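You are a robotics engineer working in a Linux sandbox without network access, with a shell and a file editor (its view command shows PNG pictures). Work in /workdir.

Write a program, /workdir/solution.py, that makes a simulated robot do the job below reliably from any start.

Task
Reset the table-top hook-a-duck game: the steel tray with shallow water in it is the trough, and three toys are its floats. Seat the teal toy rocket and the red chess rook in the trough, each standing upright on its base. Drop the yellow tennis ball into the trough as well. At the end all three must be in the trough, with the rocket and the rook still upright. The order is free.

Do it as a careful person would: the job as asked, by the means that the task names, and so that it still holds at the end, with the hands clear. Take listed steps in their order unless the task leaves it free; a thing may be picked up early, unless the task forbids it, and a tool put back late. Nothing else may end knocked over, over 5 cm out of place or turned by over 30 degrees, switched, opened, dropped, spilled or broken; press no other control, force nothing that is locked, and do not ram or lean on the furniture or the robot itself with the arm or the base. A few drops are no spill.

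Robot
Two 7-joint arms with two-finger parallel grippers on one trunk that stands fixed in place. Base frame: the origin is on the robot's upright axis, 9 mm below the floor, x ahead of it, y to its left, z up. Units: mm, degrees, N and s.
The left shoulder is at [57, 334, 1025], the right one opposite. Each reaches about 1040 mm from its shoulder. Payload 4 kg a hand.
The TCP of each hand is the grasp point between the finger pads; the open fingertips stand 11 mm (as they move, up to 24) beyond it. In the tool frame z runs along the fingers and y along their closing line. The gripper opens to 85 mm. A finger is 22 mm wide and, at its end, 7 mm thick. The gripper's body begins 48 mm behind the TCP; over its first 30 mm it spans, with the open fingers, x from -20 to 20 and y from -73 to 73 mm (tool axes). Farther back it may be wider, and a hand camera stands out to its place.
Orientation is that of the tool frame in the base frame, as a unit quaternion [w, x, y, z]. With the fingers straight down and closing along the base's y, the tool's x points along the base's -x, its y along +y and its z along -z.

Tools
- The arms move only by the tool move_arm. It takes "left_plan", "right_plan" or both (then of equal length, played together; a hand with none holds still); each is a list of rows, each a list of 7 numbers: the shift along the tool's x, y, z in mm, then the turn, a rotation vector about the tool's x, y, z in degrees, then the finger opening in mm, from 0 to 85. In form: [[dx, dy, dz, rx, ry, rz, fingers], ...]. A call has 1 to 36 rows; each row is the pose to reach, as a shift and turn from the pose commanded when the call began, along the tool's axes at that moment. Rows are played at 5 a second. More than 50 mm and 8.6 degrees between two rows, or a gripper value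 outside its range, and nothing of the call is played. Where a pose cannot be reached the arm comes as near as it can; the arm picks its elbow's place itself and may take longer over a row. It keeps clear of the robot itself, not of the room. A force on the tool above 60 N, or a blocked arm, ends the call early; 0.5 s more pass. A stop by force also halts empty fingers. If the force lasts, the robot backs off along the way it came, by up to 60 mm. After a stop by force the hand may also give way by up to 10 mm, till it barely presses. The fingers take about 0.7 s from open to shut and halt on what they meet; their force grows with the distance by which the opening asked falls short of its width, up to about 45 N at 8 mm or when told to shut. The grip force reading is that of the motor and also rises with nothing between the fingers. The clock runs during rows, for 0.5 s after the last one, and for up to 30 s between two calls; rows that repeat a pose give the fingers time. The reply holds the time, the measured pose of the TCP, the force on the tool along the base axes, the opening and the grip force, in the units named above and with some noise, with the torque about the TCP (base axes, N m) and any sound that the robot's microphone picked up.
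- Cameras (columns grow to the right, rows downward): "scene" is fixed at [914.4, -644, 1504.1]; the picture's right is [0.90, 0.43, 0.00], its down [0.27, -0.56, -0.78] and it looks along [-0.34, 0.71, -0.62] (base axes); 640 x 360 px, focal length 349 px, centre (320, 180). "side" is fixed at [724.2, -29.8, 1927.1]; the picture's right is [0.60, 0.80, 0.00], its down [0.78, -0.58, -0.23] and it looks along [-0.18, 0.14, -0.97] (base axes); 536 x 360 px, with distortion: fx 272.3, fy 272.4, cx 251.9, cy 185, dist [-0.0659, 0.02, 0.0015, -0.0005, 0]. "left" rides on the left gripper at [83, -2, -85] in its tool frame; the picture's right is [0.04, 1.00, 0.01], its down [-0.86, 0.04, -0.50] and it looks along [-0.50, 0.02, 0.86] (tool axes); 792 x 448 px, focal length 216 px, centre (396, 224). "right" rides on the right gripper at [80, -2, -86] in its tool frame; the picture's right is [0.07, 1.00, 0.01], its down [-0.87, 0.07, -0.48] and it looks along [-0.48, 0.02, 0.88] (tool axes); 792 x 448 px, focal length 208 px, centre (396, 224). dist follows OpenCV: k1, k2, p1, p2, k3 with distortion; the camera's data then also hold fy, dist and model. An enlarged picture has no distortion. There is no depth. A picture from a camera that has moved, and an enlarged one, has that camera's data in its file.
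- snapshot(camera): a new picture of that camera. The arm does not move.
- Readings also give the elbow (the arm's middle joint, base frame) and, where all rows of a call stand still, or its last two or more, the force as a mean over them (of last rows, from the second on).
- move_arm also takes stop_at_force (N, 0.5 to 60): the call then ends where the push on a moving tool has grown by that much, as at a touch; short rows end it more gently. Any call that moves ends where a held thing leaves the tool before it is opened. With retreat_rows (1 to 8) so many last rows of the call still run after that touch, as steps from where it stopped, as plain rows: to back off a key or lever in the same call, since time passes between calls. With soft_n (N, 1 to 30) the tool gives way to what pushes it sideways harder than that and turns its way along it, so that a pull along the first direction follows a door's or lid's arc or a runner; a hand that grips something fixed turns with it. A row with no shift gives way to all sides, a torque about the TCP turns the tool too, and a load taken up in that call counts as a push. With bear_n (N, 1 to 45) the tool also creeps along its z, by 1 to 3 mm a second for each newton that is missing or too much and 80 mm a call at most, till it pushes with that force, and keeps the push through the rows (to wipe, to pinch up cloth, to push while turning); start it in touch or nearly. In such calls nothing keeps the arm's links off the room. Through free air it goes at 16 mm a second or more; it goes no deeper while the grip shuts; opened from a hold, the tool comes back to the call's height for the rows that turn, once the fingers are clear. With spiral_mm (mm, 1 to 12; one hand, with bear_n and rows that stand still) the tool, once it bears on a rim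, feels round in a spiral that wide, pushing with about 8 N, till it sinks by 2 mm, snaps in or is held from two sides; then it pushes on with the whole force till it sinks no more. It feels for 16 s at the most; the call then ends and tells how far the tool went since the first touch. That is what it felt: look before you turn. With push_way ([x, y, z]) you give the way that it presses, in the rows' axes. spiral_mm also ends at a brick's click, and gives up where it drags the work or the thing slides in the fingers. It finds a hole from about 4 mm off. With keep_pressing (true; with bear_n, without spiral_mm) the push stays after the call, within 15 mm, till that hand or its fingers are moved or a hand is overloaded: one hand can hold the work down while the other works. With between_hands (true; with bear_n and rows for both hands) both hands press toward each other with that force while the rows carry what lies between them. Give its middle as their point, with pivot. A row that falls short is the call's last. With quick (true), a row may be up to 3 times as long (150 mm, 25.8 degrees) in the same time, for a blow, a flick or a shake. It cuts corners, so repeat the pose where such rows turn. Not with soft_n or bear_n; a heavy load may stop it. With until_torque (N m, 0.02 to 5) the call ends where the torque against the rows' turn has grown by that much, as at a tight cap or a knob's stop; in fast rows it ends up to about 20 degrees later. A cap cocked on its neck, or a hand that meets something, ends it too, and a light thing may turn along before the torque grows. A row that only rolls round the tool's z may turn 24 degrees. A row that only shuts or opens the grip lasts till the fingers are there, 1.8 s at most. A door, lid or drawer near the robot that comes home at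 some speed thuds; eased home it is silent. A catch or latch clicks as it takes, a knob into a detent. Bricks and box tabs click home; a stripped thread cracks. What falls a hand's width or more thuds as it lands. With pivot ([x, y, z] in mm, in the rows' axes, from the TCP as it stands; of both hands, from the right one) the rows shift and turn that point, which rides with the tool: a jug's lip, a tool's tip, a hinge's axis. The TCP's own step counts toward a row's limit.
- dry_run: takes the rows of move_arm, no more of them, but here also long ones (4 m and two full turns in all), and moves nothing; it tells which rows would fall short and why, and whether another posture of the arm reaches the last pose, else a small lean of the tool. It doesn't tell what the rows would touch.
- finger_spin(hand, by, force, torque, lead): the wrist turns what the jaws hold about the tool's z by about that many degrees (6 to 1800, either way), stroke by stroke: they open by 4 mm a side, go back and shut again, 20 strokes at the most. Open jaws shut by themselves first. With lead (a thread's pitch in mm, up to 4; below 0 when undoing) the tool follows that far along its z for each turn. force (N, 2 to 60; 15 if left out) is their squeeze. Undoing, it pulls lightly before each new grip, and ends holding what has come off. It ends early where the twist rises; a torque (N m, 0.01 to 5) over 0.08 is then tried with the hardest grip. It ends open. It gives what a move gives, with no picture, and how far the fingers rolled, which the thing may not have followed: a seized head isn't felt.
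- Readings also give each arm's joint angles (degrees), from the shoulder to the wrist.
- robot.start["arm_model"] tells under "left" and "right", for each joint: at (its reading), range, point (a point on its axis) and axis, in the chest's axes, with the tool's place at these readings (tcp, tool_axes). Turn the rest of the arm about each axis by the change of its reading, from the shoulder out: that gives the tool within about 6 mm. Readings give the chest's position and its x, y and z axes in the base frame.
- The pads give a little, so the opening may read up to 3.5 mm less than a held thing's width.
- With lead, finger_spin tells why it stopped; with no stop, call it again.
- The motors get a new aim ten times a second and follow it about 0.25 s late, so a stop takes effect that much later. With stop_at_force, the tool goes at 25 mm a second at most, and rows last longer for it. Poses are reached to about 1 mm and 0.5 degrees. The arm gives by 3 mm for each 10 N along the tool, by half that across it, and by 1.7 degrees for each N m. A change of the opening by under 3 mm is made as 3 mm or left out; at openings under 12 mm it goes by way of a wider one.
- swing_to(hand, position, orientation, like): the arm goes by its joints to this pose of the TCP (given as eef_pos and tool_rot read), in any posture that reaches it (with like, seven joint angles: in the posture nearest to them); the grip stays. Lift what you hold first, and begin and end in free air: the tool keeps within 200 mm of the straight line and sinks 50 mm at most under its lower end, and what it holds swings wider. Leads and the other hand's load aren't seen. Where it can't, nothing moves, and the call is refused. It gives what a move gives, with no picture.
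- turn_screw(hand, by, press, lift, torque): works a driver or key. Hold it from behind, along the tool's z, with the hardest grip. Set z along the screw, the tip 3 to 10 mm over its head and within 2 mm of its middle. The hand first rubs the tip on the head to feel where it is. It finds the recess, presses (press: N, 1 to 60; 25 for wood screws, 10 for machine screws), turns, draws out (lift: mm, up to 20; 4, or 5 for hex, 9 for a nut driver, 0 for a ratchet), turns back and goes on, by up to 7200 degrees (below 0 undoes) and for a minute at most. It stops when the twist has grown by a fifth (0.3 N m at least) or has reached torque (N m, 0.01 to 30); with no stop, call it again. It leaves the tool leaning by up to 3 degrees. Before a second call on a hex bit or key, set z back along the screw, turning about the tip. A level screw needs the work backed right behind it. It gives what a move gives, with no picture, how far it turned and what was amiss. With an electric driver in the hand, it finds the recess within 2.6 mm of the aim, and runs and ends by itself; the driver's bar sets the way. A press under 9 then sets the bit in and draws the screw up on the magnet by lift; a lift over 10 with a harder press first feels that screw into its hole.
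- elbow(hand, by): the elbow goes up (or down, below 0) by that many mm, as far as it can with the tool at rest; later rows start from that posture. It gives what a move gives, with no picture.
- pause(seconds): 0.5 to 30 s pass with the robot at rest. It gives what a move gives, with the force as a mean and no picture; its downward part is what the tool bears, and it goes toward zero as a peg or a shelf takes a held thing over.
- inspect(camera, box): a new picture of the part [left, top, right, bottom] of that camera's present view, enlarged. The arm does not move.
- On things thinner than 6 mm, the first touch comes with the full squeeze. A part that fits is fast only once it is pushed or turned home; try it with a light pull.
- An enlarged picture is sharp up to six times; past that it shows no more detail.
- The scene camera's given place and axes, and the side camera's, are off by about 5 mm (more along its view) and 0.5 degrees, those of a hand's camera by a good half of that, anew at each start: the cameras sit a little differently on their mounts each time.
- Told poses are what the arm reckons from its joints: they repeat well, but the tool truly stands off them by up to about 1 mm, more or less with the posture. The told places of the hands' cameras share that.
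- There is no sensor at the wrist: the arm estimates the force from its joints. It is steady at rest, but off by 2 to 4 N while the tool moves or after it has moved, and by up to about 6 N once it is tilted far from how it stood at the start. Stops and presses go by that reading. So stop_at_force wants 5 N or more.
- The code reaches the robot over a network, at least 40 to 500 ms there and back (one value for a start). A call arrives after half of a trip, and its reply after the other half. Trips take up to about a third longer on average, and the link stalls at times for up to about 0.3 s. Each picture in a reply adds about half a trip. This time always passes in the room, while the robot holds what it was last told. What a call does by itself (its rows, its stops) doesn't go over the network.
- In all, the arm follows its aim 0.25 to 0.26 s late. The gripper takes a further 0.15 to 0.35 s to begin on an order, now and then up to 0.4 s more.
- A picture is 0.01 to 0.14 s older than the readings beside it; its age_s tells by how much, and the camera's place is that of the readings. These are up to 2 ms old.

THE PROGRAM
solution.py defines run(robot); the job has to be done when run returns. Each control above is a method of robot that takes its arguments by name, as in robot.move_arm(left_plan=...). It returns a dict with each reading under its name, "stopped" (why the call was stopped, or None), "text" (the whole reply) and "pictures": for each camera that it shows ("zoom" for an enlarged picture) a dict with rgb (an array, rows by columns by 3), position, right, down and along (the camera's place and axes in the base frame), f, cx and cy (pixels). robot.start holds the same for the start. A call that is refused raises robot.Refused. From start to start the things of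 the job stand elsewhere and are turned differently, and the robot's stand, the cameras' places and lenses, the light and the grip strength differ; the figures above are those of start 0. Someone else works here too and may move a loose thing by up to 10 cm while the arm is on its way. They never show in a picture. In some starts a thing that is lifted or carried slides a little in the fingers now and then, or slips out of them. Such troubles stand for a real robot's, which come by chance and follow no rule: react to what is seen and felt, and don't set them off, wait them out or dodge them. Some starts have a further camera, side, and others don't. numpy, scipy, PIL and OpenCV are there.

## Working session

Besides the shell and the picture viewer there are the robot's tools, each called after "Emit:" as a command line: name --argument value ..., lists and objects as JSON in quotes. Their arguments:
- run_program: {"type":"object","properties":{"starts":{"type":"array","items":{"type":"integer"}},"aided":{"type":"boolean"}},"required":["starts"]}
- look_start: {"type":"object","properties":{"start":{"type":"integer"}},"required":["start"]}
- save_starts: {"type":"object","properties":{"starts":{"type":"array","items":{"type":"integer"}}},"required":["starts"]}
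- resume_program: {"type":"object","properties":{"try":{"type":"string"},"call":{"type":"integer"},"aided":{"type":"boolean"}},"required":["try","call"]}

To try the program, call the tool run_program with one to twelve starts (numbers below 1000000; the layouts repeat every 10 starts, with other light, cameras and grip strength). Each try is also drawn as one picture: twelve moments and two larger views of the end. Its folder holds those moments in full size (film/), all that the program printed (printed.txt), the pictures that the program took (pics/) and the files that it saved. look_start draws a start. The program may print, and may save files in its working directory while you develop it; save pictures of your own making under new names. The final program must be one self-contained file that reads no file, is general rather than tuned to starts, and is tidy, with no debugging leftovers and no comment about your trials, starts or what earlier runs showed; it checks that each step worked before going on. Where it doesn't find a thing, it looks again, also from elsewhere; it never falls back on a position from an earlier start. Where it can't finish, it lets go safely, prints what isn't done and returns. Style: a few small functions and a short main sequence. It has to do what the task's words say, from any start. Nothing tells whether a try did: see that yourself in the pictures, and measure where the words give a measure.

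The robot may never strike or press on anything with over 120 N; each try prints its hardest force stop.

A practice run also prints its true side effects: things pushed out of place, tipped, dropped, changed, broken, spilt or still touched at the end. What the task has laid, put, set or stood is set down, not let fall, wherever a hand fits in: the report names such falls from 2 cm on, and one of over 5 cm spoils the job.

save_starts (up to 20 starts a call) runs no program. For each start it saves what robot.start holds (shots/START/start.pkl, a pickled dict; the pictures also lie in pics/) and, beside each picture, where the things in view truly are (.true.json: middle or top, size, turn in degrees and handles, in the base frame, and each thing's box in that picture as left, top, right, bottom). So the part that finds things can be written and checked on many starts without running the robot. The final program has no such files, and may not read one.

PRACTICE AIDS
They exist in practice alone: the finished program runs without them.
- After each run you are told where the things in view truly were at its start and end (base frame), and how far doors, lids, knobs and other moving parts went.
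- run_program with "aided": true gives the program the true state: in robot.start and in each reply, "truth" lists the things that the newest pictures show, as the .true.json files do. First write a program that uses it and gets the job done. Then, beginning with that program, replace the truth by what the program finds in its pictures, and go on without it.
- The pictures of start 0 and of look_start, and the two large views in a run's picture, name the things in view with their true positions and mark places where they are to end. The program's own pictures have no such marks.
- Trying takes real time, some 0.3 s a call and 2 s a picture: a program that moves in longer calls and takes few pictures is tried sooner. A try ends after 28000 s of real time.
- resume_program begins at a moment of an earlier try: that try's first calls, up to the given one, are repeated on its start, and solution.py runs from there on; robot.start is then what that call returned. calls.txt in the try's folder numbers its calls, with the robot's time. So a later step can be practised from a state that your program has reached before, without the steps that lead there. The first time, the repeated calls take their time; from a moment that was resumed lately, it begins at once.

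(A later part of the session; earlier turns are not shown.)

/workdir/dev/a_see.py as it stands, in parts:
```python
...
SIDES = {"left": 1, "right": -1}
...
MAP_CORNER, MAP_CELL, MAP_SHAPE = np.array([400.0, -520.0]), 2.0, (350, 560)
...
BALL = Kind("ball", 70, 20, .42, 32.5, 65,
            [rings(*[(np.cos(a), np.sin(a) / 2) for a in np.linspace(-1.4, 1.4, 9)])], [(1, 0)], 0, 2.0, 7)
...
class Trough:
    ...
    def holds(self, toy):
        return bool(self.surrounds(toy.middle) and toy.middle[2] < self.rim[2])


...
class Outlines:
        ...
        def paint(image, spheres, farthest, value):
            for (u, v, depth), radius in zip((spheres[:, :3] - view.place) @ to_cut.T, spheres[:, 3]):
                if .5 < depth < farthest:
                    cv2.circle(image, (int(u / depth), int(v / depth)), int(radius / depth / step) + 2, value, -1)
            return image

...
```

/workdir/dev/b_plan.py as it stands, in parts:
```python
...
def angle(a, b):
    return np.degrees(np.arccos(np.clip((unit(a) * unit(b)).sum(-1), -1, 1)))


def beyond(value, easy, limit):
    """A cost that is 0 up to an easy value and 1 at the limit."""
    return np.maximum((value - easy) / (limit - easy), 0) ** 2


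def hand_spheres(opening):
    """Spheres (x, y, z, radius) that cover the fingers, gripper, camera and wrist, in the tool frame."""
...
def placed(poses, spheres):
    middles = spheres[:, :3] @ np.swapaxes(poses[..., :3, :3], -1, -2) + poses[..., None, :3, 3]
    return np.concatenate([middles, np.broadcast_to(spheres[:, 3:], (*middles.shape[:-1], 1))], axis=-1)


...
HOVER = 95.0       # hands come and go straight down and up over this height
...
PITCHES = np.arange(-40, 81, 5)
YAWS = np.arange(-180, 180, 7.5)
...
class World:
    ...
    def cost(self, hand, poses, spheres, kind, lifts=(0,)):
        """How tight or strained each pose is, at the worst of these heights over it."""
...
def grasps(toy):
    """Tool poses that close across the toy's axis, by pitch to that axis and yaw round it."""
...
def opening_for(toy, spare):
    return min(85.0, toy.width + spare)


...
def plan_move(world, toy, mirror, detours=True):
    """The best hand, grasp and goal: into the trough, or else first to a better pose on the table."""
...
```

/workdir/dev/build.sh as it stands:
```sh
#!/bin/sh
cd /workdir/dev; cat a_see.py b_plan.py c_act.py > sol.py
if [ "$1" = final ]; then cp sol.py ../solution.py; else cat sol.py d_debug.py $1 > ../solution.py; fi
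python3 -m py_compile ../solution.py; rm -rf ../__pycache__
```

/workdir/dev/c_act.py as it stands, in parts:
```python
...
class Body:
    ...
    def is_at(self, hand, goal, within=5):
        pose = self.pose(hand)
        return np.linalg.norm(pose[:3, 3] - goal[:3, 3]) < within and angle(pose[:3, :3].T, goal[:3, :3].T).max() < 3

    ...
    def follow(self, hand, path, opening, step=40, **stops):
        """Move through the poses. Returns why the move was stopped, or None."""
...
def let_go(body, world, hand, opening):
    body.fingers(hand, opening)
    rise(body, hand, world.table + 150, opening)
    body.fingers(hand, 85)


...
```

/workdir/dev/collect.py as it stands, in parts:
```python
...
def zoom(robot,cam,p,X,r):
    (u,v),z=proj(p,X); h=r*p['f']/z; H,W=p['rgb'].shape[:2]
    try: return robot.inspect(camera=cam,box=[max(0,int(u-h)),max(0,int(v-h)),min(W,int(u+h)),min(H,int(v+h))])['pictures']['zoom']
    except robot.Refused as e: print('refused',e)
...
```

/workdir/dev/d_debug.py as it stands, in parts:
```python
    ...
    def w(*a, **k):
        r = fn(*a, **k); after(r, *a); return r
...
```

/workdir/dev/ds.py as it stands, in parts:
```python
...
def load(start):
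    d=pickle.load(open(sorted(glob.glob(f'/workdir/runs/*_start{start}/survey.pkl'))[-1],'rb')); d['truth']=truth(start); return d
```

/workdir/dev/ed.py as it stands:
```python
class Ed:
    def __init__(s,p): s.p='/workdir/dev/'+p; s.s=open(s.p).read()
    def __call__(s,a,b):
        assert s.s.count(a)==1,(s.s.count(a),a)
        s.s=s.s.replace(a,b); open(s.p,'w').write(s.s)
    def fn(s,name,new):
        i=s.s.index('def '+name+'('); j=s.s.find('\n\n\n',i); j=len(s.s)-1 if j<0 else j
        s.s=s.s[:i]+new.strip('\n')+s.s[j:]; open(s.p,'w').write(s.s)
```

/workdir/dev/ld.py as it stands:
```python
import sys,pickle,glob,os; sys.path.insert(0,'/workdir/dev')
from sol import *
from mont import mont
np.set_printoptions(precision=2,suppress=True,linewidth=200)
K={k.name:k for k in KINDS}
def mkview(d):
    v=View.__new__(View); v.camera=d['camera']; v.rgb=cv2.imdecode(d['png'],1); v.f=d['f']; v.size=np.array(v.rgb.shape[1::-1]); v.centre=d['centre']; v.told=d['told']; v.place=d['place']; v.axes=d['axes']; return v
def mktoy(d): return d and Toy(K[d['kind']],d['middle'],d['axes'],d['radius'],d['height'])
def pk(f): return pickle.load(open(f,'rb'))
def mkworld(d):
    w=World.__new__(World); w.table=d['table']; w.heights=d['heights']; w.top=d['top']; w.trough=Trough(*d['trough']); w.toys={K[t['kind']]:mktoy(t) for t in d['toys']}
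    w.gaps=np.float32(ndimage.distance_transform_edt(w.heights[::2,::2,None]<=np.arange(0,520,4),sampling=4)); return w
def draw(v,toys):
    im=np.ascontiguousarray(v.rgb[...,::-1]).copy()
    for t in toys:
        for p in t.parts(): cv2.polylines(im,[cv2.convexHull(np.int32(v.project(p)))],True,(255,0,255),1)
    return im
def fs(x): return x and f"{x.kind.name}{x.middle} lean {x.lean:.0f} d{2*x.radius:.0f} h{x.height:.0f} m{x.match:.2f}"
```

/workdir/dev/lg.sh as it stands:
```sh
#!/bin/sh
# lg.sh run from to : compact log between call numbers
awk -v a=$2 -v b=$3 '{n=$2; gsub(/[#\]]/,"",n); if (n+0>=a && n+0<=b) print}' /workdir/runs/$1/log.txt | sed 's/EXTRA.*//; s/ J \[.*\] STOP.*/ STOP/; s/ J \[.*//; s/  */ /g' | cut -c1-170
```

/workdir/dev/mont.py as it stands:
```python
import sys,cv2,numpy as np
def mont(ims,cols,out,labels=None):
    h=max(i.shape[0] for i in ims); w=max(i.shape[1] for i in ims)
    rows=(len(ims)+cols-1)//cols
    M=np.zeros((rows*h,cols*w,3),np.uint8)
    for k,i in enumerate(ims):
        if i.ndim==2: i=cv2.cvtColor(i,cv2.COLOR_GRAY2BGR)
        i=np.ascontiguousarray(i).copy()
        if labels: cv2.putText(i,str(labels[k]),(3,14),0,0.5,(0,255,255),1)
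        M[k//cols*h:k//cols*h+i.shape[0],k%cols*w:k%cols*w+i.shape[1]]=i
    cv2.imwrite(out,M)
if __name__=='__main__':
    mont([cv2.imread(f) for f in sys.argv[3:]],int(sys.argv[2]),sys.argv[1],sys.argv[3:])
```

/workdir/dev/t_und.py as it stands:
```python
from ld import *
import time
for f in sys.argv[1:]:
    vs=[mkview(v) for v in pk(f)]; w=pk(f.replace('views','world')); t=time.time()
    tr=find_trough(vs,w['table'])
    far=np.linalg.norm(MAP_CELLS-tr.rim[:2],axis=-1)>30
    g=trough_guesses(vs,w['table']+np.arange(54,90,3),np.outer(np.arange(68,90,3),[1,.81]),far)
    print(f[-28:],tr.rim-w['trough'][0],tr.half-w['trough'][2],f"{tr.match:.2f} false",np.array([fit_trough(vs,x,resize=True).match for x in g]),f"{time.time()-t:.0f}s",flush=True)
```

Emit:
run_program --starts '[58,60,61,62,63,64,65,66,67,69]' --aided true

```text
start 58: the program ran to its end; ended at 319 s after 209 calls; force stops 0; side effects: none; picture: runs/010_start58/film.png
truly, at the start (base frame, mm): toy rocket middle [599.0, 319.0, 783.0], turned -88.0 degrees; wash tank top [642.0, 74.0, 739.0], turned 74.0 degrees; chess rook middle [645.0, -44.0, 764.0], turned 30.0 degrees; tennis ball middle [867.0, -100.0, 772.0], turned -70.0 degrees; steel wash tank middle [642.0, 74.0, 771.0], turned 164.0 degrees; craft vinyl roll middle [728.0, -269.0, 891.0], turned -129.0 degrees; packing list middle [666.0, -236.0, 737.0], its own corners [[523.0, -142.0, 737.0], [530.0, -340.0, 737.0], [809.0, -331.0, 740.0], [803.0, -133.0, 736.0]], 100% lying open
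truly, at the end (base frame, mm): toy rocket middle [671.0, 43.0, 787.0], turned -64.0 degrees; wash tank top [642.0, 74.0, 739.0], turned 74.0 degrees; chess rook middle [674.0, 92.0, 768.0], turned 180.0 degrees; tennis ball middle [866.0, -101.0, 772.0], turned -71.0 degrees; steel wash tank middle [642.0, 74.0, 771.0], turned 164.0 degrees
truly, parts that move: filament printer power switch turns from -7 (shut) to 7 (open) degrees: -7 at the start, -7 to -7 on the way, -7 at the end; filament printer print key slides from 0 (shut) to 2 (open) mm: -0 at the start, -0 to -0 on the way, -0 at the end; photo printer power key slides from 0 (shut) to 2 (open) mm: -0 at the start, -0 to -0 on the way, -0 at the end; photo printer print key slides from 0 (shut) to 2 (open) mm: -0 at the start, -0 to -0 on the way, -0 at the end; photo printer output flap turns from 0 (shut) to 90 (open) degrees: 0 at the start, 0 to 0 on the way, 0 at the end
Moving the rook: the rook isn't between the fingers
Moving the ball: the hand didn't get down round the ball
Moving the ball: the hand didn't get down round the ball
Moving the ball: the hand didn't get down round the ball
Moving the ball: the hand didn't get down round the ball
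Moving the ball: the hand didn't get down round the ball
Moving the ball: the hand didn't get down round the ball
Moving the ball: the hand didn't get down round the ball
Moving the ball: the hand didn't get down round the ball
Not done: ball

start 60: the program ran to its end; ended at 224 s after 161 calls; force stops 0; side effects: none; picture: runs/010_start60/film.png
truly, at the start (base frame, mm): toy rocket middle [857.0, 151.0, 789.0], turned 121.0 degrees; wash tank top [707.0, 9.0, 745.0], turned -97.0 degrees; chess rook middle [656.0, -111.0, 770.0], turned -53.0 degrees; tennis ball middle [897.0, -168.0, 779.0], turned 71.0 degrees; steel wash tank middle [707.0, 9.0, 777.0], turned -7.0 degrees; biscuit box middle [671.0, -316.0, 818.0], turned 71.0 degrees; packing list middle [682.0, -297.0, 742.0], its own corners [[546.0, -185.0, 742.0], [532.0, -389.0, 743.0], [819.0, -409.0, 743.0], [833.0, -205.0, 742.0]], 100% lying open; headset cord middle [687.0, -557.0, 792.0]
truly, at the end (base frame, mm): toy rocket middle [743.0, 26.0, 793.0], turned 130.0 degrees; wash tank top [707.0, 9.0, 745.0], turned -97.0 degrees; chess rook middle [736.0, -24.0, 774.0], turned -107.0 degrees; tennis ball middle [674.0, 12.0, 779.0], turned 102.0 degrees; steel wash tank middle [707.0, 9.0, 777.0], turned -7.0 degrees
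truly, parts that move: filament printer power switch turns from -7 (shut) to 7 (open) degrees: -7 at the start, -7 to -7 on the way, -7 at the end; filament printer print key slides from 0 (shut) to 2 (open) mm: -0 at the start, -0 to -0 on the way, -0 at the end; photo printer power key slides from 0 (shut) to 2 (open) mm: -0 at the start, -0 to -0 on the way, -0 at the end; photo printer print key slides from 0 (shut) to 2 (open) mm: -0 at the start, -0 to -0 on the way, -0 at the end; photo printer output flap turns from 0 (shut) to 90 (open) degrees: 0 at the start, 0 to 0 on the way, 0 at the end; filament printer head slides from 0 (shut) to 146 (open) mm: 0 at the start, 0 to 0 on the way, 0 at the end
Done: all three toys are in the trough.

start 61: the program ran to its end; ended at 248 s after 158 calls; force stops 0; side effects: none; picture: runs/010_start61/film.png
truly, at the start (base frame, mm): toy rocket middle [639.0, 258.0, 709.0], turned -87.0 degrees; wash tank top [683.0, 53.0, 669.0], turned 17.0 degrees; chess rook middle [571.0, -70.0, 692.0], turned -100.0 degrees; tennis ball middle [873.0, -159.0, 702.0], turned -144.0 degrees; steel wash tank middle [683.0, 53.0, 698.0], turned 107.0 degrees; packing list middle [658.0, -272.0, 667.0], its own corners [[526.0, -162.0, 667.0], [510.0, -360.0, 667.0], [790.0, -382.0, 667.0], [806.0, -184.0, 667.0]], 100% lying open; washing-up liquid middle [810.0, 280.0, 768.0], turned 169.0 degrees
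truly, at the end (base frame, mm): toy rocket middle [651.0, 81.0, 712.0], turned -110.0 degrees; wash tank top [683.0, 53.0, 669.0], turned 17.0 degrees; chess rook middle [700.0, 89.0, 695.0], turned -82.0 degrees; tennis ball middle [690.0, 29.0, 702.0], turned -82.0 degrees; steel wash tank middle [683.0, 53.0, 698.0], turned 107.0 degrees
truly, parts that move: photo printer power key slides from 0 (shut) to 2 (open) mm: -0 at the start, -0 to -0 on the way, -0 at the end; photo printer print key slides from 0 (shut) to 2 (open) mm: -0 at the start, -0 to -0 on the way, -0 at the end; filament printer power switch turns from -7 (shut) to 7 (open) degrees: -7 at the start, -7 to -7 on the way, -7 at the end; filament printer print key slides from 0 (shut) to 2 (open) mm: -0 at the start, -0 to -0 on the way, -0 at the end; photo printer output flap turns from 0 (shut) to 90 (open) degrees: 0 at the start, 0 to 0 on the way, 0 at the end; filament printer gantry slides from -113 (shut) to 18 (open) mm: -0.5 at the start, -0.5 to -0.5 on the way, -0.5 at the end
Done: all three toys are in the trough.

start 62: the program ran to its end; ended at 451 s after 258 calls; force stops 0; side effects: none; picture: runs/010_start62/film.png
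truly, at the start (base frame, mm): toy rocket middle [547.0, 415.0, 777.0], turned -163.0 degrees; wash tank top [733.0, 229.0, 733.0], turned 102.0 degrees; chess rook middle [567.0, 118.0, 758.0], turned 175.0 degrees; tennis ball middle [913.0, 31.0, 766.0], turned 138.0 degrees; steel wash tank middle [733.0, 229.0, 765.0], turned -168.0 degrees; craft vinyl roll middle [752.0, 439.0, 886.0], turned 16.0 degrees; sweet bag middle [530.0, 582.0, 695.0], turned -56.0 degrees
truly, at the end (base frame, mm): toy rocket middle [774.0, 214.0, 781.0], turned -102.0 degrees; wash tank top [733.0, 229.0, 733.0], turned 102.0 degrees; chess rook middle [760.0, 261.0, 762.0], turned 20.0 degrees; tennis ball middle [935.0, 43.0, 766.0], turned 134.0 degrees; steel wash tank middle [733.0, 229.0, 765.0], turned -168.0 degrees
truly, parts that move: filament printer power switch turns from -7 (shut) to 7 (open) degrees: -7 at the start, -7 to -7 on the way, -7 at the end; filament printer print key slides from 0 (shut) to 2 (open) mm: -0 at the start, -0 to -0 on the way, -0 at the end; filament printer head slides from 0 (shut) to 144 (open) mm: 0 at the start, 0 to 0 on the way, 0 at the end; photo printer output flap turns from 0 (shut) to 90 (open) degrees: 0 at the start, 0 to 0 on the way, 0 at the end; photo printer power key slides from 0 (shut) to 2 (open) mm: -0 at the start, -0 to -0 on the way, -0 at the end; photo printer print key slides from 0 (shut) to 2 (open) mm: -0 at the start, -0 to -0 on the way, -0 at the end; filament printer bed slides from -29 (shut) to 29 (open) mm: 0 at the start, 0 to 0 on the way, 0 at the end; filament printer gantry slides from -126 (shut) to 20 (open) mm: -0.4 at the start, -0.4 to -0.4 on the way, -0.4 at the end
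Moving the rook: the rook isn't between the fingers
Moving the ball: the hand didn't get down round the ball
Moving the ball: the hand didn't get down round the ball
Moving the ball: the hand didn't get down round the ball
Moving the ball: the hand didn't get down round the ball
Moving the ball: the hand didn't get down round the ball
Moving the ball: the hand didn't get down round the ball
Moving the ball: the hand didn't get down round the ball
Moving the ball: the hand didn't get down round the ball
Not done: ball

start 63: the program ran to its end; ended at 276 s after 159 calls; force stops 0; side effects: none; picture: runs/010_start63/film.png
truly, at the start (base frame, mm): toy rocket middle [532.0, 96.0, 783.0], turned 120.0 degrees; wash tank top [615.0, 281.0, 739.0], turned 116.0 degrees; chess rook middle [676.0, -36.0, 764.0], turned -45.0 degrees; tennis ball middle [859.0, -90.0, 770.0], turned -9.0 degrees; steel wash tank middle [615.0, 281.0, 771.0], turned -154.0 degrees; craft vinyl roll middle [585.0, -198.0, 890.0], turned 92.0 degrees; craft vinyl roll middle [701.0, -210.0, 890.0], turned 170.0 degrees; sweet bag middle [531.0, 521.0, 700.0], turned -85.0 degrees; packing list middle [642.0, -239.0, 736.0], its own corners [[504.0, -141.0, 736.0], [503.0, -336.0, 736.0], [779.0, -337.0, 736.0], [780.0, -142.0, 736.0]], 100% lying open
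truly, at the end (base frame, mm): toy rocket middle [596.0, 250.0, 787.0], turned 146.0 degrees; wash tank top [615.0, 281.0, 739.0], turned 116.0 degrees; chess rook middle [580.0, 297.0, 768.0], turned 166.0 degrees; tennis ball middle [642.0, 295.0, 771.0], turned -14.0 degrees; steel wash tank middle [615.0, 281.0, 771.0], turned -154.0 degrees
truly, parts that move: filament printer power switch turns from -7 (shut) to 7 (open) degrees: -7 at the start, -7 to -7 on the way, -7 at the end; filament printer print key slides from 0 (shut) to 2 (open) mm: -0 at the start, -0 to -0 on the way, -0 at the end; photo printer power key slides from 0 (shut) to 2 (open) mm: -0 at the start, -0 to -0 on the way, -0 at the end; photo printer print key slides from 0 (shut) to 2 (open) mm: -0 at the start, -0 to -0 on the way, -0 at the end; photo printer output flap turns from 0 (shut) to 90 (open) degrees: 0 at the start, 0 to 0 on the way, 0 at the end
Done: all three toys are in the trough.

start 64: the program ran to its end; ended at 334 s after 202 calls; force stops 0; side effects: none; picture: runs/010_start64/film.png
truly, at the start (base frame, mm): toy rocket middle [770.0, 274.0, 791.0], turned -82.0 degrees; wash tank top [626.0, 178.0, 746.0], turned -10.0 degrees; chess rook middle [702.0, -64.0, 771.0], turned -179.0 degrees; tennis ball middle [917.0, -153.0, 782.0], turned -89.0 degrees; steel wash tank middle [626.0, 178.0, 778.0], turned 80.0 degrees; biscuit box middle [730.0, -289.0, 819.0], turned -108.0 degrees
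truly, at the end (base frame, mm): toy rocket middle [592.0, 143.0, 795.0], turned -80.0 degrees; wash tank top [626.0, 178.0, 746.0], turned -10.0 degrees; chess rook middle [649.0, 135.0, 775.0], turned -158.0 degrees; tennis ball middle [626.0, 203.0, 782.0], turned -22.0 degrees; steel wash tank middle [626.0, 178.0, 778.0], turned 80.0 degrees
truly, parts that move: filament printer power switch turns from -7 (shut) to 7 (open) degrees: -7 at the start, -7 to -7 on the way, -7 at the end; filament printer print key slides from 0 (shut) to 2 (open) mm: -0 at the start, -0 to -0 on the way, -0 at the end; photo printer output flap turns from 0 (shut) to 90 (open) degrees: 0 at the start, 0 to 0 on the way, 0 at the end
Done: all three toys are in the trough.

start 65: the program ran to its end; ended at 243 s after 177 calls; force stops 0; side effects: none; picture: runs/010_start65/film.png
truly, at the start (base frame, mm): toy rocket middle [631.0, 375.0, 787.0], turned 34.0 degrees; wash tank top [679.0, 133.0, 742.0], turned -151.0 degrees; chess rook middle [546.0, -80.0, 767.0], turned -135.0 degrees; tennis ball middle [901.0, -72.0, 777.0], turned 86.0 degrees; steel wash tank middle [679.0, 133.0, 774.0], turned -61.0 degrees; spray primer can middle [617.0, -180.0, 826.0], turned -153.0 degrees; lid middle [758.0, -179.0, 871.0], turned 155.0 degrees; jar of beetroot middle [758.0, -179.0, 807.0], turned 155.0 degrees; packing list middle [677.0, -234.0, 739.0], its own corners [[521.0, -132.0, 739.0], [529.0, -347.0, 739.0], [833.0, -337.0, 739.0], [826.0, -122.0, 739.0]], 100% lying open
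truly, at the end (base frame, mm): toy rocket middle [640.0, 149.0, 791.0], turned 34.0 degrees; wash tank top [679.0, 133.0, 742.0], turned -151.0 degrees; chess rook middle [688.0, 177.0, 772.0], turned 15.0 degrees; tennis ball middle [698.0, 109.0, 777.0], turned 70.0 degrees; steel wash tank middle [679.0, 133.0, 774.0], turned -61.0 degrees
truly, parts that move: photo printer power key slides from 0 (shut) to 2 (open) mm: -0 at the start, -0 to -0 on the way, -0 at the end; photo printer print key slides from 0 (shut) to 2 (open) mm: -0 at the start, -0 to -0 on the way, -0 at the end; filament printer power switch turns from -7 (shut) to 7 (open) degrees: -7 at the start, -7 to -7 on the way, -7 at the end; photo printer output flap turns from 0 (shut) to 90 (open) degrees: 0 at the start, 0 to 0 on the way, 0 at the end; filament printer print key slides from 0 (shut) to 2 (open) mm: -0 at the start, -0 to -0 on the way, -0 at the end
Moving the rocket: the rocket isn't between the fingers
Done: all three toys are in the trough.

start 66: the program ran to its end; ended at 452 s after 230 calls; force stops 0; side effects: none; picture: runs/010_start66/film.png
truly, at the start (base frame, mm): toy rocket middle [754.0, 390.0, 766.0], turned 21.0 degrees; wash tank top [756.0, 225.0, 722.0], turned 16.0 degrees; chess rook middle [742.0, -107.0, 747.0], turned 155.0 degrees; tennis ball middle [886.0, -107.0, 758.0], turned 97.0 degrees; steel wash tank middle [756.0, 225.0, 754.0], turned 106.0 degrees; craft vinyl roll middle [625.0, -59.0, 872.0], turned 166.0 degrees; lid middle [725.0, 26.0, 861.0], turned 28.0 degrees; packing list middle [675.0, -269.0, 720.0], its own corners [[516.0, -168.0, 720.0], [526.0, -386.0, 720.0], [834.0, -371.0, 720.0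], [824.0, -153.0, 719.0]], 100% lying open; smoothie bottle middle [725.0, 26.0, 792.0], turned 28.0 degrees; sweet bag middle [481.0, 557.0, 684.0], turned -91.0 degrees
truly, at the end (base frame, mm): toy rocket middle [723.0, 253.0, 770.0], turned 22.0 degrees; wash tank top [757.0, 225.0, 722.0], turned 16.0 degrees; chess rook middle [776.0, 269.0, 751.0], turned -156.0 degrees; tennis ball middle [769.0, 197.0, 758.0], turned -173.0 degrees; steel wash tank middle [757.0, 225.0, 754.0], turned 106.0 degrees
truly, parts that move: filament printer print key slides from 0 (shut) to 2 (open) mm: -0 at the start, -0 to -0 on the way, -0 at the end; filament printer power switch turns from -7 (shut) to 7 (open) degrees: -7 at the start, -7 to -7 on the way, -7 at the end; photo printer print key slides from 0 (shut) to 2 (open) mm: -0 at the start, -0 to -0 on the way, -0 at the end; photo printer output flap turns from 0 (shut) to 90 (open) degrees: 0 at the start, 0 to 0 on the way, 0 at the end; photo printer power key slides from 0 (shut) to 2 (open) mm: -0 at the start, -0 to -0 on the way, -0 at the end
Done: all three toys are in the trough.

start 67: the program ran to its end; ended at 278 s after 177 calls; force stops 0; side effects: none; picture: runs/010_start67/film.png
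truly, at the start (base frame, mm): toy rocket middle [857.0, 342.0, 852.0], turned 125.0 degrees; wash tank top [798.0, 172.0, 804.0], turned 114.0 degrees; chess rook middle [806.0, -36.0, 831.0], turned -132.0 degrees; tennis ball middle [904.0, -166.0, 840.0], turned 105.0 degrees; steel wash tank middle [798.0, 172.0, 839.0], turned -156.0 degrees; resin bottle middle [614.0, -39.0, 847.0], turned 178.0 degrees
truly, at the end (base frame, mm): toy rocket middle [820.0, 207.0, 857.0], turned -159.0 degrees; wash tank top [797.0, 172.0, 804.0], turned 113.0 degrees; chess rook middle [844.0, 158.0, 836.0], turned -124.0 degrees; tennis ball middle [761.0, 157.0, 841.0], turned 151.0 degrees; steel wash tank middle [797.0, 172.0, 839.0], turned -157.0 degrees; headset cord middle [664.0, -594.0, 857.0]
truly, parts that move: filament printer power switch turns from -7 (shut) to 7 (open) degrees: -7 at the start, -7 to -7 on the way, -7 at the end; filament printer print key slides from 0 (shut) to 2 (open) mm: -0 at the start, -0 to -0 on the way, -0 at the end; photo printer power key slides from 0 (shut) to 2 (open) mm: -0 at the start, -0 to -0 on the way, -0 at the end; photo printer print key slides from 0 (shut) to 2 (open) mm: -0 at the start, -0 to -0 on the way, -0 at the end; photo printer output flap turns from 0 (shut) to 90 (open) degrees: 0 at the start, 0 to 0 on the way, 0 at the end
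Moving the rook: the rook isn't between the fingers
Done: all three toys are in the trough.

start 69: the program ran to its end; ended at 248 s after 179 calls; force stops 0; side effects: none; picture: runs/010_start69/film.png
truly, at the start (base frame, mm): toy rocket middle [616.0, 215.0, 699.0], turned -5.0 degrees; wash tank top [635.0, 70.0, 660.0], turned -86.0 degrees; chess rook middle [665.0, -34.0, 682.0], turned 82.0 degrees; tennis ball middle [912.0, -64.0, 692.0], turned -56.0 degrees; steel wash tank middle [635.0, 70.0, 689.0], turned 4.0 degrees; packing list middle [707.0, -206.0, 658.0], its own corners [[569.0, -110.0, 658.0], [570.0, -304.0, 658.0], [845.0, -303.0, 658.0], [844.0, -109.0, 657.0]], 100% lying open
truly, at the end (base frame, mm): toy rocket middle [672.0, 50.0, 703.0], turned -45.0 degrees; wash tank top [636.0, 70.0, 660.0], turned -86.0 degrees; chess rook middle [664.0, 97.0, 686.0], turned 117.0 degrees; tennis ball middle [611.0, 67.0, 692.0], turned -47.0 degrees; steel wash tank middle [636.0, 70.0, 689.0], turned 4.0 degrees
truly, parts that move: computer tower power key slides from 0 (shut) to 2 (open) mm: -0 at the start, -0 to -0 on the way, -0 at the end; filament printer power switch turns from -7 (shut) to 7 (open) degrees: -7 at the start, -7 to -7 on the way, -7 at the end; filament printer print key slides from 0 (shut) to 2 (open) mm: -0 at the start, -0 to -0 on the way, -0 at the end; photo printer power key slides from 0 (shut) to 2 (open) mm: -0 at the start, -0 to -0 on the way, -0 at the end; photo printer print key slides from 0 (shut) to 2 (open) mm: -0 at the start, -0 to -0 on the way, -0 at the end; photo printer output flap turns from 0 (shut) to 90 (open) degrees: 0 at the start, 0 to 0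 on the way, 0 at the end; filament printer gantry slides from -112 (shut) to 18 (open) mm: -0.4 at the start, -0.4 to -0.4 on the way, -0.4 at the end
Moving the rocket: the rocket isn't between the fingers
Done: all three toys are in the trough.
```

```bash
cd /workdir; cat > dev/sm.py <<'E'
import sys,re,glob,numpy as np
for d in sys.argv[1:]:
    L=open(d+'/log.txt').read().split('\n')
    tm=[];te=[];em={};out=[]
    for l in L:
        m=re.search(r'(recheck [\d.]+|in_hand \w+).*?(trough|rook|rocket|ball)\[([^\]]*)\].* m([\d.]+)(?:  TRUE \[\(\[([^\]]*)\], (\w+))?',l)
        if m:
            e=np.array(m[3].split(),float)-np.array(m[5].split(','),float) if m[5] else np.zeros(3)
            if m[2]=='trough': tm.append(float(m[4])); te.append(np.hypot(*e[:2]))
            else: em.setdefault(m[2],[]).append((float(m[4]),np.linalg.norm(e)))
            if 'CHANGED' in l or (m[1][0]=='r' and float(m[1].split()[1])>8 and m[2]!='ball'): out.append(re.sub(' +',' ',l)[:160])
    pl=[re.search(r'plan (\w+) (\w)\w+ cost ([\d.]+) pitch (\S+)',l) for l in L]
    rt=[float(l.split()[3]) for l in L if ' route ' in l]
    print(d[-11:],f'trough m>={min(tm):.2f} e<={max(te):.1f};',' '.join(f'{k} m>={min(x[0] for x in v):.2f} e<={max(x[1] for x in v):.1f};' for k,v in em.items()),' '.join(f'{p[1][:3]}:{p[2]}{p[3]}/{p[4]}' for p in pl if p),f'route<={max(rt):.2f}')
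    for o in out: print('    ',o)
E
python3 dev/sm.py runs/010*
```

```text
010_start58 trough m>=0.30 e<=0.4; rook m>=0.85 e<=3.9; rocket m>=0.88 e<=2.7; ball m>=0.95 e<=3.8; roo:l0.38/-20 roo:l0.42/15 roc:l0.05/5 bal:r0.52/35 bal:r0.68/40 bal:r0.62/40 bal:r0.68/40 bal:r0.69/40 bal:r0.69/40 bal:r0.68/40 bal:r0.68/40 route<=0.03
010_start60 trough m>=0.33 e<=2.7; rook m>=0.87 e<=2.6; rocket m>=0.89 e<=4.4; ball m>=0.93 e<=3.5; roo:l0.27/20 roc:l0.21/30 bal:r0.41/35 route<=0.46
     [116 #63] in_hand CHANGED [2.9 0. 0.3] 0.0 rook[737.6 -27.3 867.5] lean 0 head 68 d32 h56 m0.94 TRUE [([737.0, -26.0, 867.0], 1)]
010_start61 trough m>=0.25 e<=2.0; rook m>=0.90 e<=4.3; rocket m>=0.82 e<=5.7; ball m>=0.94 e<=5.9; roo:l0.24/-15 roc:l0.00/0 bal:r0.23/30 route<=0.01
010_start62 trough m>=0.35 e<=1.6; rook m>=0.92 e<=1.3; rocket m>=0.88 e<=1.4; ball m>=0.97 e<=1.5; roo:l0.57/-20 roo:l0.70/-15 roo:l0.70/-15 roc:l0.01/10 bal:l1.58/45 bal:l1.62/45 bal:l1.60/45 bal:l1.58/50 bal:l1.56/50 bal:l1.56/50 bal:l1.53/50 bal:l1.53/50 route<=0.37
     [227 #109] recheck 84.0 rook[627.6 58.2 758.3] lean 0 head 0 d31 h57 m0.92 TRUE [([627.0, 59.0, 758.0], 0)]
010_start63 trough m>=0.34 e<=1.3; rook m>=0.91 e<=3.6; rocket m>=0.93 e<=2.7; ball m>=0.95 e<=2.4; roo:l0.40/-20 roc:l0.00/0 bal:l0.83/50 route<=0.39
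     [140 #64] in_hand CHANGED [3.1 0. 0.8] 0.0 rook[582.5 293.7 860. ] lean 0 head -118 d30 h55 m0.94 TRUE [([581.0, 295.0, 857.0], 1)]
     [186 #96] in_hand CHANGED [ 0.9 0. -0.2] 0.0 rocket[594. 249.1 880.9] lean 0 head 88 d52 h95 m0.94 TRUE [([594.0, 249.0, 882.0], 1)]
010_start64 trough m>=0.34 e<=2.2; rook m>=0.88 e<=1.9; rocket m>=0.84 e<=3.7; ball m>=0.95 e<=3.7; roo:l0.26/20 roc:l0.01/10 bal:r0.53/40 roc:l0.03/0 route<=0.10
     [240 #133] in_hand CHANGED [-8.1 -0. -6.5] 0.0 ball[625.2 199.1 887. ] lean 20 head 36 d71 h71 m0.95 TRUE [([627.0, 200.0, 890.0], 19)]
010_start65 trough m>=0.25 e<=1.8; rook m>=0.90 e<=4.9; rocket m>=0.90 e<=2.5; ball m>=0.95 e<=2.6; roo:l0.32/-20 roc:l0.09/0 roc:l0.16/0 roc:l0.16/0 bal:l0.63/50 route<=0.13
     [157 #94] recheck 69.1 rocket[659.4 311.3 788.2] lean 0 head 0 d57 h94 m0.90 TRUE [([660.0, 313.0, 787.0], 0)]
010_start66 trough m>=0.28 e<=1.1; rook m>=0.91 e<=3.0; rocket m>=0.86 e<=2.2; ball m>=0.92 e<=3.0; roo:r1.15/-25 roo:l0.23/-15 roc:l0.00/5 bal:r1.88/35 bal:l0.14/0 route<=0.33
     [280 #132] in_hand CHANGED [1.2 0. 1.1] 0.0 rocket[725.4 252.8 863.3] lean 0 head 179 d56 h94 m0.93 TRUE [([725.0, 252.0, 865.0], 0)]
     [412 #207] in_hand CHANGED [0.9 0. 4.1] 0.0 ball[773.3 200.3 847.9] lean 10 head 151 d68 h68 m0.92 TRUE [([773.0, 200.0, 848.0], 10)]
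010_start67 trough m>=0.32 e<=1.8; rook m>=0.89 e<=3.1; rocket m>=0.90 e<=2.1; ball m>=0.93 e<=4.2; roo:l0.31/30 roo:l0.36/30 roo:l1.03/25 roc:l0.22/35 bal:r1.50/40 route<=0.27
     [124 #63] recheck 70.4 rook[739.6 -59.6 829.2] lean 0 head -0 d33 h64 m0.93 TRUE [([740.0, -60.0, 831.0], 0)]
010_start69 trough m>=0.33 e<=2.6; rook m>=0.90 e<=3.2; rocket m>=0.89 e<=3.9; ball m>=0.95 e<=3.6; roo:r0.56/15 roc:l0.00/0 roc:l0.10/0 roc:l0.10/0 bal:r0.25/40 route<=0.01
     [155 #99] recheck 97.2 rocket[702.9 169.1 695.7] lean 0 head 0 d51 h84 m0.95 TRUE [([702.0, 171.0, 699.0], 0)]
     [176 #118] in_hand CHANGED [-2.4 -0. 1.6] 0.0 rocket[674.4 51.3 797.2] lean 0 head -71 d51 h86 m0.93 TRUE [([675.0, 52.0, 800.0], 0)]
```

```bash
cd /workdir; for s in 58 62; do n=$(grep -m1 'plan ball' runs/010_start$s/log.txt | sed 's/.*#\([0-9]*\)\].*/\1/'); dev/lg.sh 010_start$s $n $((n+18)) | grep -v route; done; grep -m1 -A1 STOP <(sed -n '/plan ball/,$p' runs/010_start62/log.txt) | cut -c1-100;  dev/lg.sh 010_start62 50 109 | grep -v -e ' mv ' -e route; dev/lg.sh 010_start64 143 202 | grep -v -e ' mv ' -e route
```

```text
[188 #126] recheck 3.0 rocket[669.4 44.3 788.3] lean 0 head 0 d51 h91 m0.88 TRUE [([671.0, 43.0, 787.0], 0)]
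[188 #126] plan ball right cost 0.52 pitch 35 yaw -15.0 goal [615.5 81.8 787.3] lean 0
[188 #127] mv left [441.2, 541.4, 1209.1] w 85.3 F [0.7, 0.1, -1.4]
[196 #128] swing left [439.7, 539.7, 1210.1] w 85.3 F [1.2, -1.6, -2.0]
[199 #129] mv right [861.0, -98.5, 871.1] w 85.3 F [0.9, 1.2, -0.6]
[205 #133] recheck 2.0 ball[ 865.1 -100.6 768.8] lean 0 head 0 d65 h65 m0.95 TRUE [([867.0, -100.0, 772.0], 0)]
[205 #134] mv right [861.4, -100.0, 860.2] w 85.3 F [-0.3, -0.9, -0.6]
[207 #135] mv right [862.3, -98.3, 780.8] w 85.3 F [-1.1, -1.5, 5.4]
[212 #136] mv right [862.2, -98.3, 780.6] w 85.3 F [-1.1, -1.4, 5.6]
[213 #137] mv right [861.3, -100.0, 880.9] w 85.3 F [0.2, 0.2, -1.0]
[215 #138] mv right [861.3, -100.0, 880.5] w 85.3 F [0.2, 0.2, -0.8]
[216 #138] plan ball right cost 0.68 pitch 40 yaw -22.5 goal [615.5 81.8 785.3] lean 0
[216 #139] mv right [860.8, -99.6, 869.0] w 85.3 F [0.1, 0.3, 0.1]
[220 #143] recheck 0.4 ball[ 865.2 -100.5 769.2] lean 0 head 0 d65 h65 m0.95 TRUE [([866.0, -101.0, 772.0], 0)]
[220 #144] mv right [861.0, -98.1, 859.7] w 85.3 F [-0.1, 1.2, 0.9]
[318 #177] recheck 0.5 rocket[773. 213.2 780.5] lean 0 head 0 d52 h92 m0.96 TRUE [([774.0, 214.0, 781.0], 0)]
[318 #177] plan ball left cost 1.58 pitch 45 yaw -37.5 goal [706.4 222.1 775.2] lean 0
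[318 #178] mv left [908.7, 31.3, 867.3] w 85.1 F [2.8, 0.6, 0.4]
[327 #182] recheck 1.4 ball[914.1 30. 766.1] lean 0 head 0 d66 h66 m0.97 TRUE [([913.0, 31.0, 766.0], 0)]
[327 #183] mv left [909.8, 33.5, 856.0] w 85.1 F [3.0, -1.6, 1.9]
[330 #184] mv left [914.0, 33.8, 802.2] w 85.1 F [0.7, -0.5, 2.8] STOP
[334 #185] mv left [914.1, 34.1, 802.3] w 85.1 F [1.1, -1.1, 4.0]
[336 #186] mv left [914.2, 34.4, 880.1] w 85.1 F [2.5, -0.3, 0.0]
[338 #187] mv left [914.1, 34.4, 879.6] w 85.1 F [2.6, -0.3, -0.1]
[339 #187] plan ball left cost 1.62 pitch 45 yaw -37.5 goal [706.4 222.1 780. ] lean 0
[339 #188] mv left [909.8, 33.7, 865.4] w 85.1 F [0.2, 1.2, 1.0]
[343 #192] recheck 2.7 ball[915.9 31.9 766.6] lean 0 head 0 d66 h66 m0.98 TRUE [([916.0, 33.0, 766.0], 1)]
[343 #193] mv left [912.4, 34.3, 857.2] w 85.1 F [0.6, 0.0, 2.1]
[346 #194] mv left [914.9, 34.8, 801.6] w 85.1 F [0.3, -0.8, 3.9] STOP
[350 #195] mv left [915.0, 34.9, 801.8] w 85.1 F [0.7, -1.4, 4.9]
[330 #184]    mv left [914.0, 33.8, 802.2] w 85.1 F [0.7, -0.5, 2.8] J [20, 75, 22, 39, -63, 35, 59]
[334 #185]    mv left [914.1, 34.1, 802.3] w 85.1 F [1.1, -1.1, 4.0] J [20, 75, 22, 39, -63, 35, 59]
[170 #88] world table 730.6 trough[733.4 227.5 799.5] yaw 11.7 [147.5 118.8] m0.50 rook[567.6 116.9 757.4] lean 0 head 0 d28 h54 m0.93 | rocket[546.7 413.7 775.8] lean 0 
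[170 #88] plan rook left cost 0.57 pitch -20 yaw -157.5 goal [768.4 262.2 760.4] lean 0
[170 #89] swing right [439.7, -540.2, 1210.0] w 85.1 F [-0.7, -0.1, 0.4]
[210 #94] recheck 2.0 rook[567.5 116.9 758.5] lean 0 head 0 d31 h57 m0.94 TRUE [([567.0, 118.0, 758.0], 0)]
[224 #100] plan rook left cost 0.70 pitch -15 yaw -150.0 goal [768.4 262.2 761.9] lean 0
[227 #109] find rook[627.6 58.2 758.3] lean 1 head 28 d31 h57 m0.92
[227 #109] recheck 84.0 rook[627.6 58.2 758.3] lean 0 head 0 d31 h57 m0.92 TRUE [([627.0, 59.0, 758.0], 0)]
[227 #109] plan rook left cost 0.70 pitch -15 yaw 45.0 goal [768.4 262.2 761.9] lean 0
[261 #143] recheck 0.7 trough[625.2 176. 811.6] yaw 80.1 [161.8 130.3] m0.36 TRUE [([626.0, 178.0, 778.0], 0)]
[261 #147] recheck 0.2 rook[648.4 133.8 774.7] lean 0 head 0 d34 h58 m0.88 TRUE [([649.0, 135.0, 775.0], 0)]
[261 #151] recheck 1.6 rocket[596.9 146.7 798.7] lean 0 head 0 d54 h89 m0.90 TRUE [([597.0, 147.0, 795.0], 0)]
[261 #159] find ball[625.6 200.6 779.2] lean 0 head 0 d71 h71 m0.95
[261 #159] recheck 17.3 ball[625.6 200.6 779.2] lean 0 head 0 d71 h71 m0.95 TRUE [([626.0, 203.0, 782.0], 10)]
[261 #159] plan rocket left cost 0.03 pitch 0 yaw 22.5 goal [591.3 141.7 790.7] lean 0
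[284 #165] recheck 4.4 rocket[595.5 145.7 794.7] lean 0 head 0 d54 h89 m0.89 TRUE [([597.0, 147.0, 795.0], 0)]
[298 #170] put 0.03 [592.4 142.3 807.2] [ 0.1 -0.1 31.5]
[300 #175] recheck 0.6 trough[625.2 176.4 811.6] yaw 79.9 [161.8 130.3] m0.38 TRUE [([626.0, 178.0, 778.0], 0)]
[300 #179] in_hand same rocket[591.2 141.1 885.8] lean 0 head -120 d54 h89 m0.89 TRUE [([593.0, 143.0, 885.0], 0)]
[300 #179] put 0.03 [592.2 142.8 807.2] [ 0.1 -0.1 31.5]
[320 #189] recheck 0.7 trough[625.5 176.5 811.6] yaw 79.8 [161.8 130.3] m0.41 TRUE [([626.0, 178.0, 778.0], 0)]
[320 #193] recheck 0.6 rook[648.7 133.2 774.6] lean 0 head 0 d34 h58 m0.95 TRUE [([649.0, 135.0, 775.0], 0)]
[320 #197] recheck 1.4 ball[625.3 201.7 780. ] lean 0 head 0 d71 h71 m0.97 TRUE [([626.0, 203.0, 782.0], 10)]
[320 #201] recheck 0.5 rocket[591.1 141.8 795.8] lean 0 head 0 d54 h89 m0.84 TRUE [([592.0, 143.0, 795.0], 0)]
[334 #202] real 711.5651702880859
```

```bash
cd /workdir; cat > dev/a.py <<'E'
from ld import *
import json
ims=[]
for s,n in ((58,126),(62,177)):
    d=f'/workdir/runs/010_start{s}/'
    wd,m=pk(d+f'plan_{n}.pkl'); w=mkworld(wd); b=w.toys[BALL]
    p=plan_move(w,b,m); g=grasps(b)[p.grasp]
    c=np.int32((b.middle[:2]-MAP_CORNER)/2); h=w.heights[c[0]-50:c[0]+50,c[1]-50:c[1]+50]
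    im=cv2.resize(cv2.applyColorMap(np.uint8(np.clip(h/100,0,1)*255),cv2.COLORMAP_TURBO),(400,400),interpolation=0)
    for x,y,z,r in placed(g,hand_spheres(85)):
        if z-r<w.table+70: cv2.circle(im,(int((y-b.middle[1])*2+200),int((x-b.middle[0])*2+200)),int(2*r),(255,255,255),1)
    ims.append(im[::-1,::-1])
    for hand in SIDES:
        pc=w.cost(hand,grasps(b),hand_spheres(85),BALL,(0,30,HOVER)); print(s,hand,{int(y):round(v,2) for y,v in zip(YAWS,pc.min(0).tolist()) if v<3})
    fs_=[f for f in sorted(glob.glob(d+'pics/*zoom.json')) if np.linalg.norm(np.array(json.load(open(f))['position'])-b.middle)<260]
    ims.append(cv2.imread(fs_[0][:-4]+'png')[24:424,196:596])
mont(ims,4,'/tmp/m.png')
E
python3 dev/a.py; grep world runs/010_start62/log.txt | cut -c1-330
```

```text
58 left {-67: 2.79, -60: 1.92, -52: 1.38, -45: 1.35, -37: 1.07, -30: 0.69, -22: 0.43, -15: 0.51, -7: 0.34, 0: 0.53, 7: 0.68, 135: 2.8, 142: 2.94, 165: 2.08}
58 right {-180: 1.07, -172: 1.42, -37: 1.34, -30: 0.63, -22: 0.4, -15: 0.24, -7: 0.27, 0: 0.48, 7: 0.34, 15: 0.56, 22: 1.81, 150: 0.82, 157: 0.76, 165: 0.38, 172: 0.34}
62 left {-60: 2.9, -52: 1.45, -45: 1.45, -37: 1.33, -30: 1.39, -22: 1.43, -15: 1.49, -7: 2.5, 142: 2.18, 150: 2.87}
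62 right {-7: 2.82}
[77 #45] world table 729.9 trough[733.4 227.6 799.6] yaw 11.7 [147.6 118.8] m0.50 rook[567.7 117.  757.4] lean 0 head 0 d27 h54 m0.93 | ball[913.1  29.5 767.3] lean 0 head 0 d70 h70 m0.95
[170 #88] world table 730.6 trough[733.4 227.5 799.5] yaw 11.7 [147.5 118.8] m0.50 rook[567.6 116.9 757.4] lean 0 head 0 d28 h54 m0.93 | rocket[546.7 413.7 775.8] lean 0 head 0 d48 h90 m0.78 | ball[913.2  29.4 767.1] lean 0 head 0 d70 h70 m0.95
```

View /tmp/m.png

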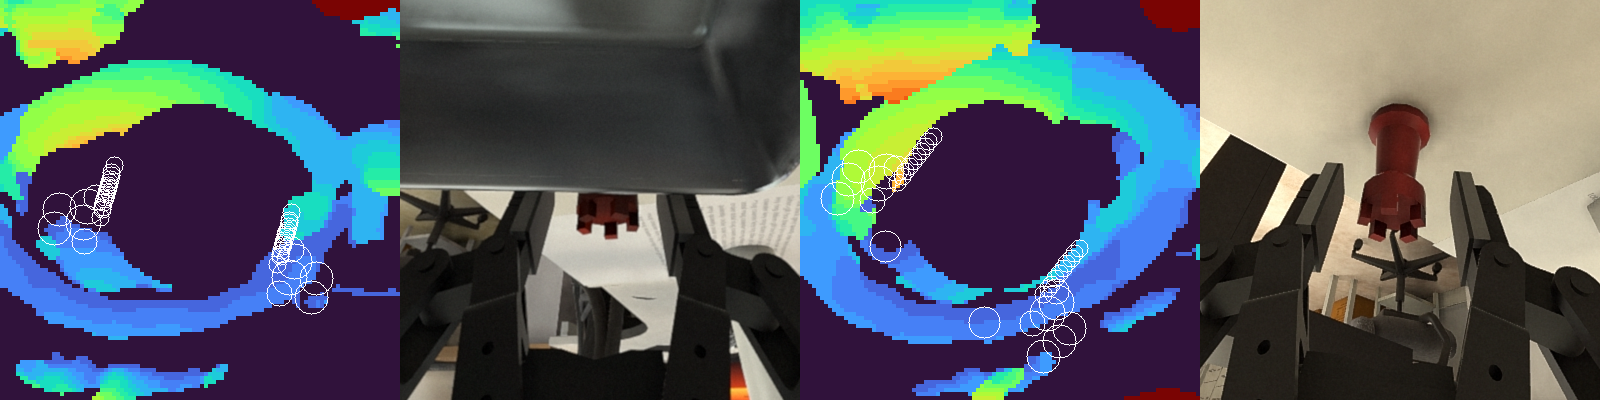

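```bash
cd /workdir/dev; grep -h 'plan ball' ../runs/00*start[45]2/log.txt; python3 - <<'E'
from ed import Ed
a=Ed('a_see.py')
a('''    grip_depth: float  # mm from the TCP toward the fingertips
''','''    grip_depth: float  # mm from the TCP toward the fingertips
    grip_spare: float  # mm by which the fingers come wider than that
''')
a(".3, 1.6, 9)",".3, 1.6, 9, 24)"); a(".04, 1.0, 13)",".04, 1.0, 13, 24)"); a("0, 2.0, 7)","0, 2.0, 8, 14)")
a('''    def seen_from(''','''    @property
    def opening(self):
        return min(85.0, self.width + self.kind.grip_spare)

    def seen_from(''')
a("def paint(image, spheres, farthest, value)","def paint(image, spheres, nearest, farthest, value)")
a("if .5 < depth < farthest","if nearest < depth < farthest")
a("paint(seen, np.r_[self.walls, self.blockers], 1, 0), mask)","paint(paint(seen, self.walls, .15, 1, 0), self.blockers, .5, 1, 0), mask)")
a("self.walls, 9, .15)","self.walls, .15, 9, .15)")
b=Ed('b_plan.py')
b('''        self.gaps = np.float32(ndimage.distance_transform_edt(
            self.heights[::2, ::2, None] <= np.arange(0, 520, 4), sampling=4))
''','''        self.gaps = signed_distances(self.heights)
        self.failed_grasps = []
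''')
b('''class World:''','''def signed_distances(heights):
    """For cubes of 4 mm over the map, how far they are from the clutter; below 0 inside it."""
    free = heights[::2, ::2, None] <= np.arange(0, 520, 4)
    outside, inside = (ndimage.distance_transform_edt(cubes, sampling=4) for cubes in (free, ~free))
    return np.float32(np.where(free, outside, 4 - inside))


class World:''')
b("np.clip(height / 70, .3, 2)","np.clip(height / 50, .7, 2)")
b('''def opening_for(toy, spare):
    return min(85.0, toy.width + spare)
''','''def releasing_hand(toy):
    return hand_spheres(min(85.0, toy.width + RELEASE))


def pick_costs(world, hand, toy):
    """For each grasp, the cost of taking the toy. Grasps like one that has failed cost more."""
    poses = grasps(toy)
    costs = world.cost(hand, poses, hand_spheres(toy.opening), toy.kind, LIFTS) + (PITCHES[:, None] / 200) ** 2
    for failed in world.failed_grasps:
        if np.linalg.norm(failed[:3, 3] - toy.middle) < 45:
            costs += beyond(angle(poses[..., :3, 1], failed[:3, 1]), 30, 0)
    return costs
''')
b('''FLOOR = 3.0 ''','''LIFTS = (0, 30, HOVER)
RELEASE = 12.0     # the fingers open by this much to let go
FLOOR = 3.0 ''')
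b("hand_spheres(opening_for(toy, 12)), toy.kind, (0, 30, HOVER))","releasing_hand(toy), toy.kind, LIFTS)")
b("hand_spheres(opening_for(held, 12)), held.kind, (0, 30, HOVER))","releasing_hand(held), held.kind, LIFTS)")
b('''    spheres = hand_spheres(opening_for(toy, 24))
    picks = {hand: world.cost(hand, grasps(toy), spheres, toy.kind, (0, 30, HOVER)) + (PITCHES[:, None] / 200) ** 2
             for hand in SIDES}
''','''    picks = {hand: pick_costs(world, hand, toy) for hand in SIDES}
''')
b("self.table + FLOOR + 8)","self.table + FLOOR + 16)")
c=Ed('c_act.py')
c("grasps(toy)[plan.grasp], opening_for(toy, 24)","grasps(toy)[plan.grasp], toy.opening")
c('''        let_go(body, world, plan.hand, opening_for(toy, 24))
''','''        world.failed_grasps.append(grasps(toy)[plan.grasp])
        let_go(body, world, plan.hand, toy.opening)
''')
c('"_width"] + 13))','"_width"] + RELEASE))')
c('''    if body.follow(hand, [grasp], opening, 5, stop_at_force=10) or not body.is_at(hand, grasp):
''','''    body.follow(hand, [grasp], opening, 5, stop_at_force=9)
    if not body.is_at(hand, grasp, 8):
''')
l=Ed('ld.py')
l("np.float32(ndimage.distance_transform_edt(w.heights[::2,::2,None]<=np.arange(0,520,4),sampling=4));","signed_distances(w.heights); w.failed_grasps=[];")
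E
./build.sh; cat > t_ball.py <<'E'
from ld import *
import re
ims=[];lab=[]
for d in sys.argv[1:]:
    l=[l for l in open(d+'/log.txt') if 'plan ball' in l][0]; n=re.search(r'#(\d+)',l)[1]
    wd,m=pk(d+f'/plan_{n}.pkl'); w=mkworld(wd); b=w.toys[BALL]; b.radius=float(re.search(r' d(\d+)',[l for l in open(d+'/log.txt') if re.search('recheck.*ball',l)][0])[1])/2; b.height=2*b.radius
    p=plan_move(w,b,m); g=grasps(b)[p.grasp]
    c=np.int32((b.middle[:2]-MAP_CORNER)/2); h=w.heights[c[0]-40:c[0]+40,c[1]-50:c[1]+50]
    im=cv2.resize(cv2.applyColorMap(np.uint8(np.clip(h/100,0,1)*255),cv2.COLORMAP_TURBO),(300,240),interpolation=0)
    for x,y,z,r in placed(g,hand_spheres(b.opening)):
        if z-r<w.table+50: cv2.circle(im,(int((y-b.middle[1])*1.5+150),int((x-b.middle[0])*1.5+120)),int(1.5*r),(255,255,255),1)
    ims.append(im[::-1,::-1]); lab.append(f"{d[-2:]} {p.hand[0]} c{p.cost:.1f}/{pick_costs(w,p.hand,b)[p.grasp]:.1f} p{PITCHES[p.grasp[0]]} y{YAWS[p.grasp[1]]:.0f} {'T' if w.trough.holds(p.goal) else 'relay'}")
mont(ims,5,'/tmp/m.png',lab)
E
python3 t_ball.py ../runs/010*
```

```text
[246 #163] plan ball left cost 1.49 pitch 40 yaw -15.0 goal [701.6 222.5 779.1] lean 0
[208 #114] plan ball left cost 1.51 pitch 40 yaw -15.0 goal [703.9 222.7 773. ] lean 0
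```

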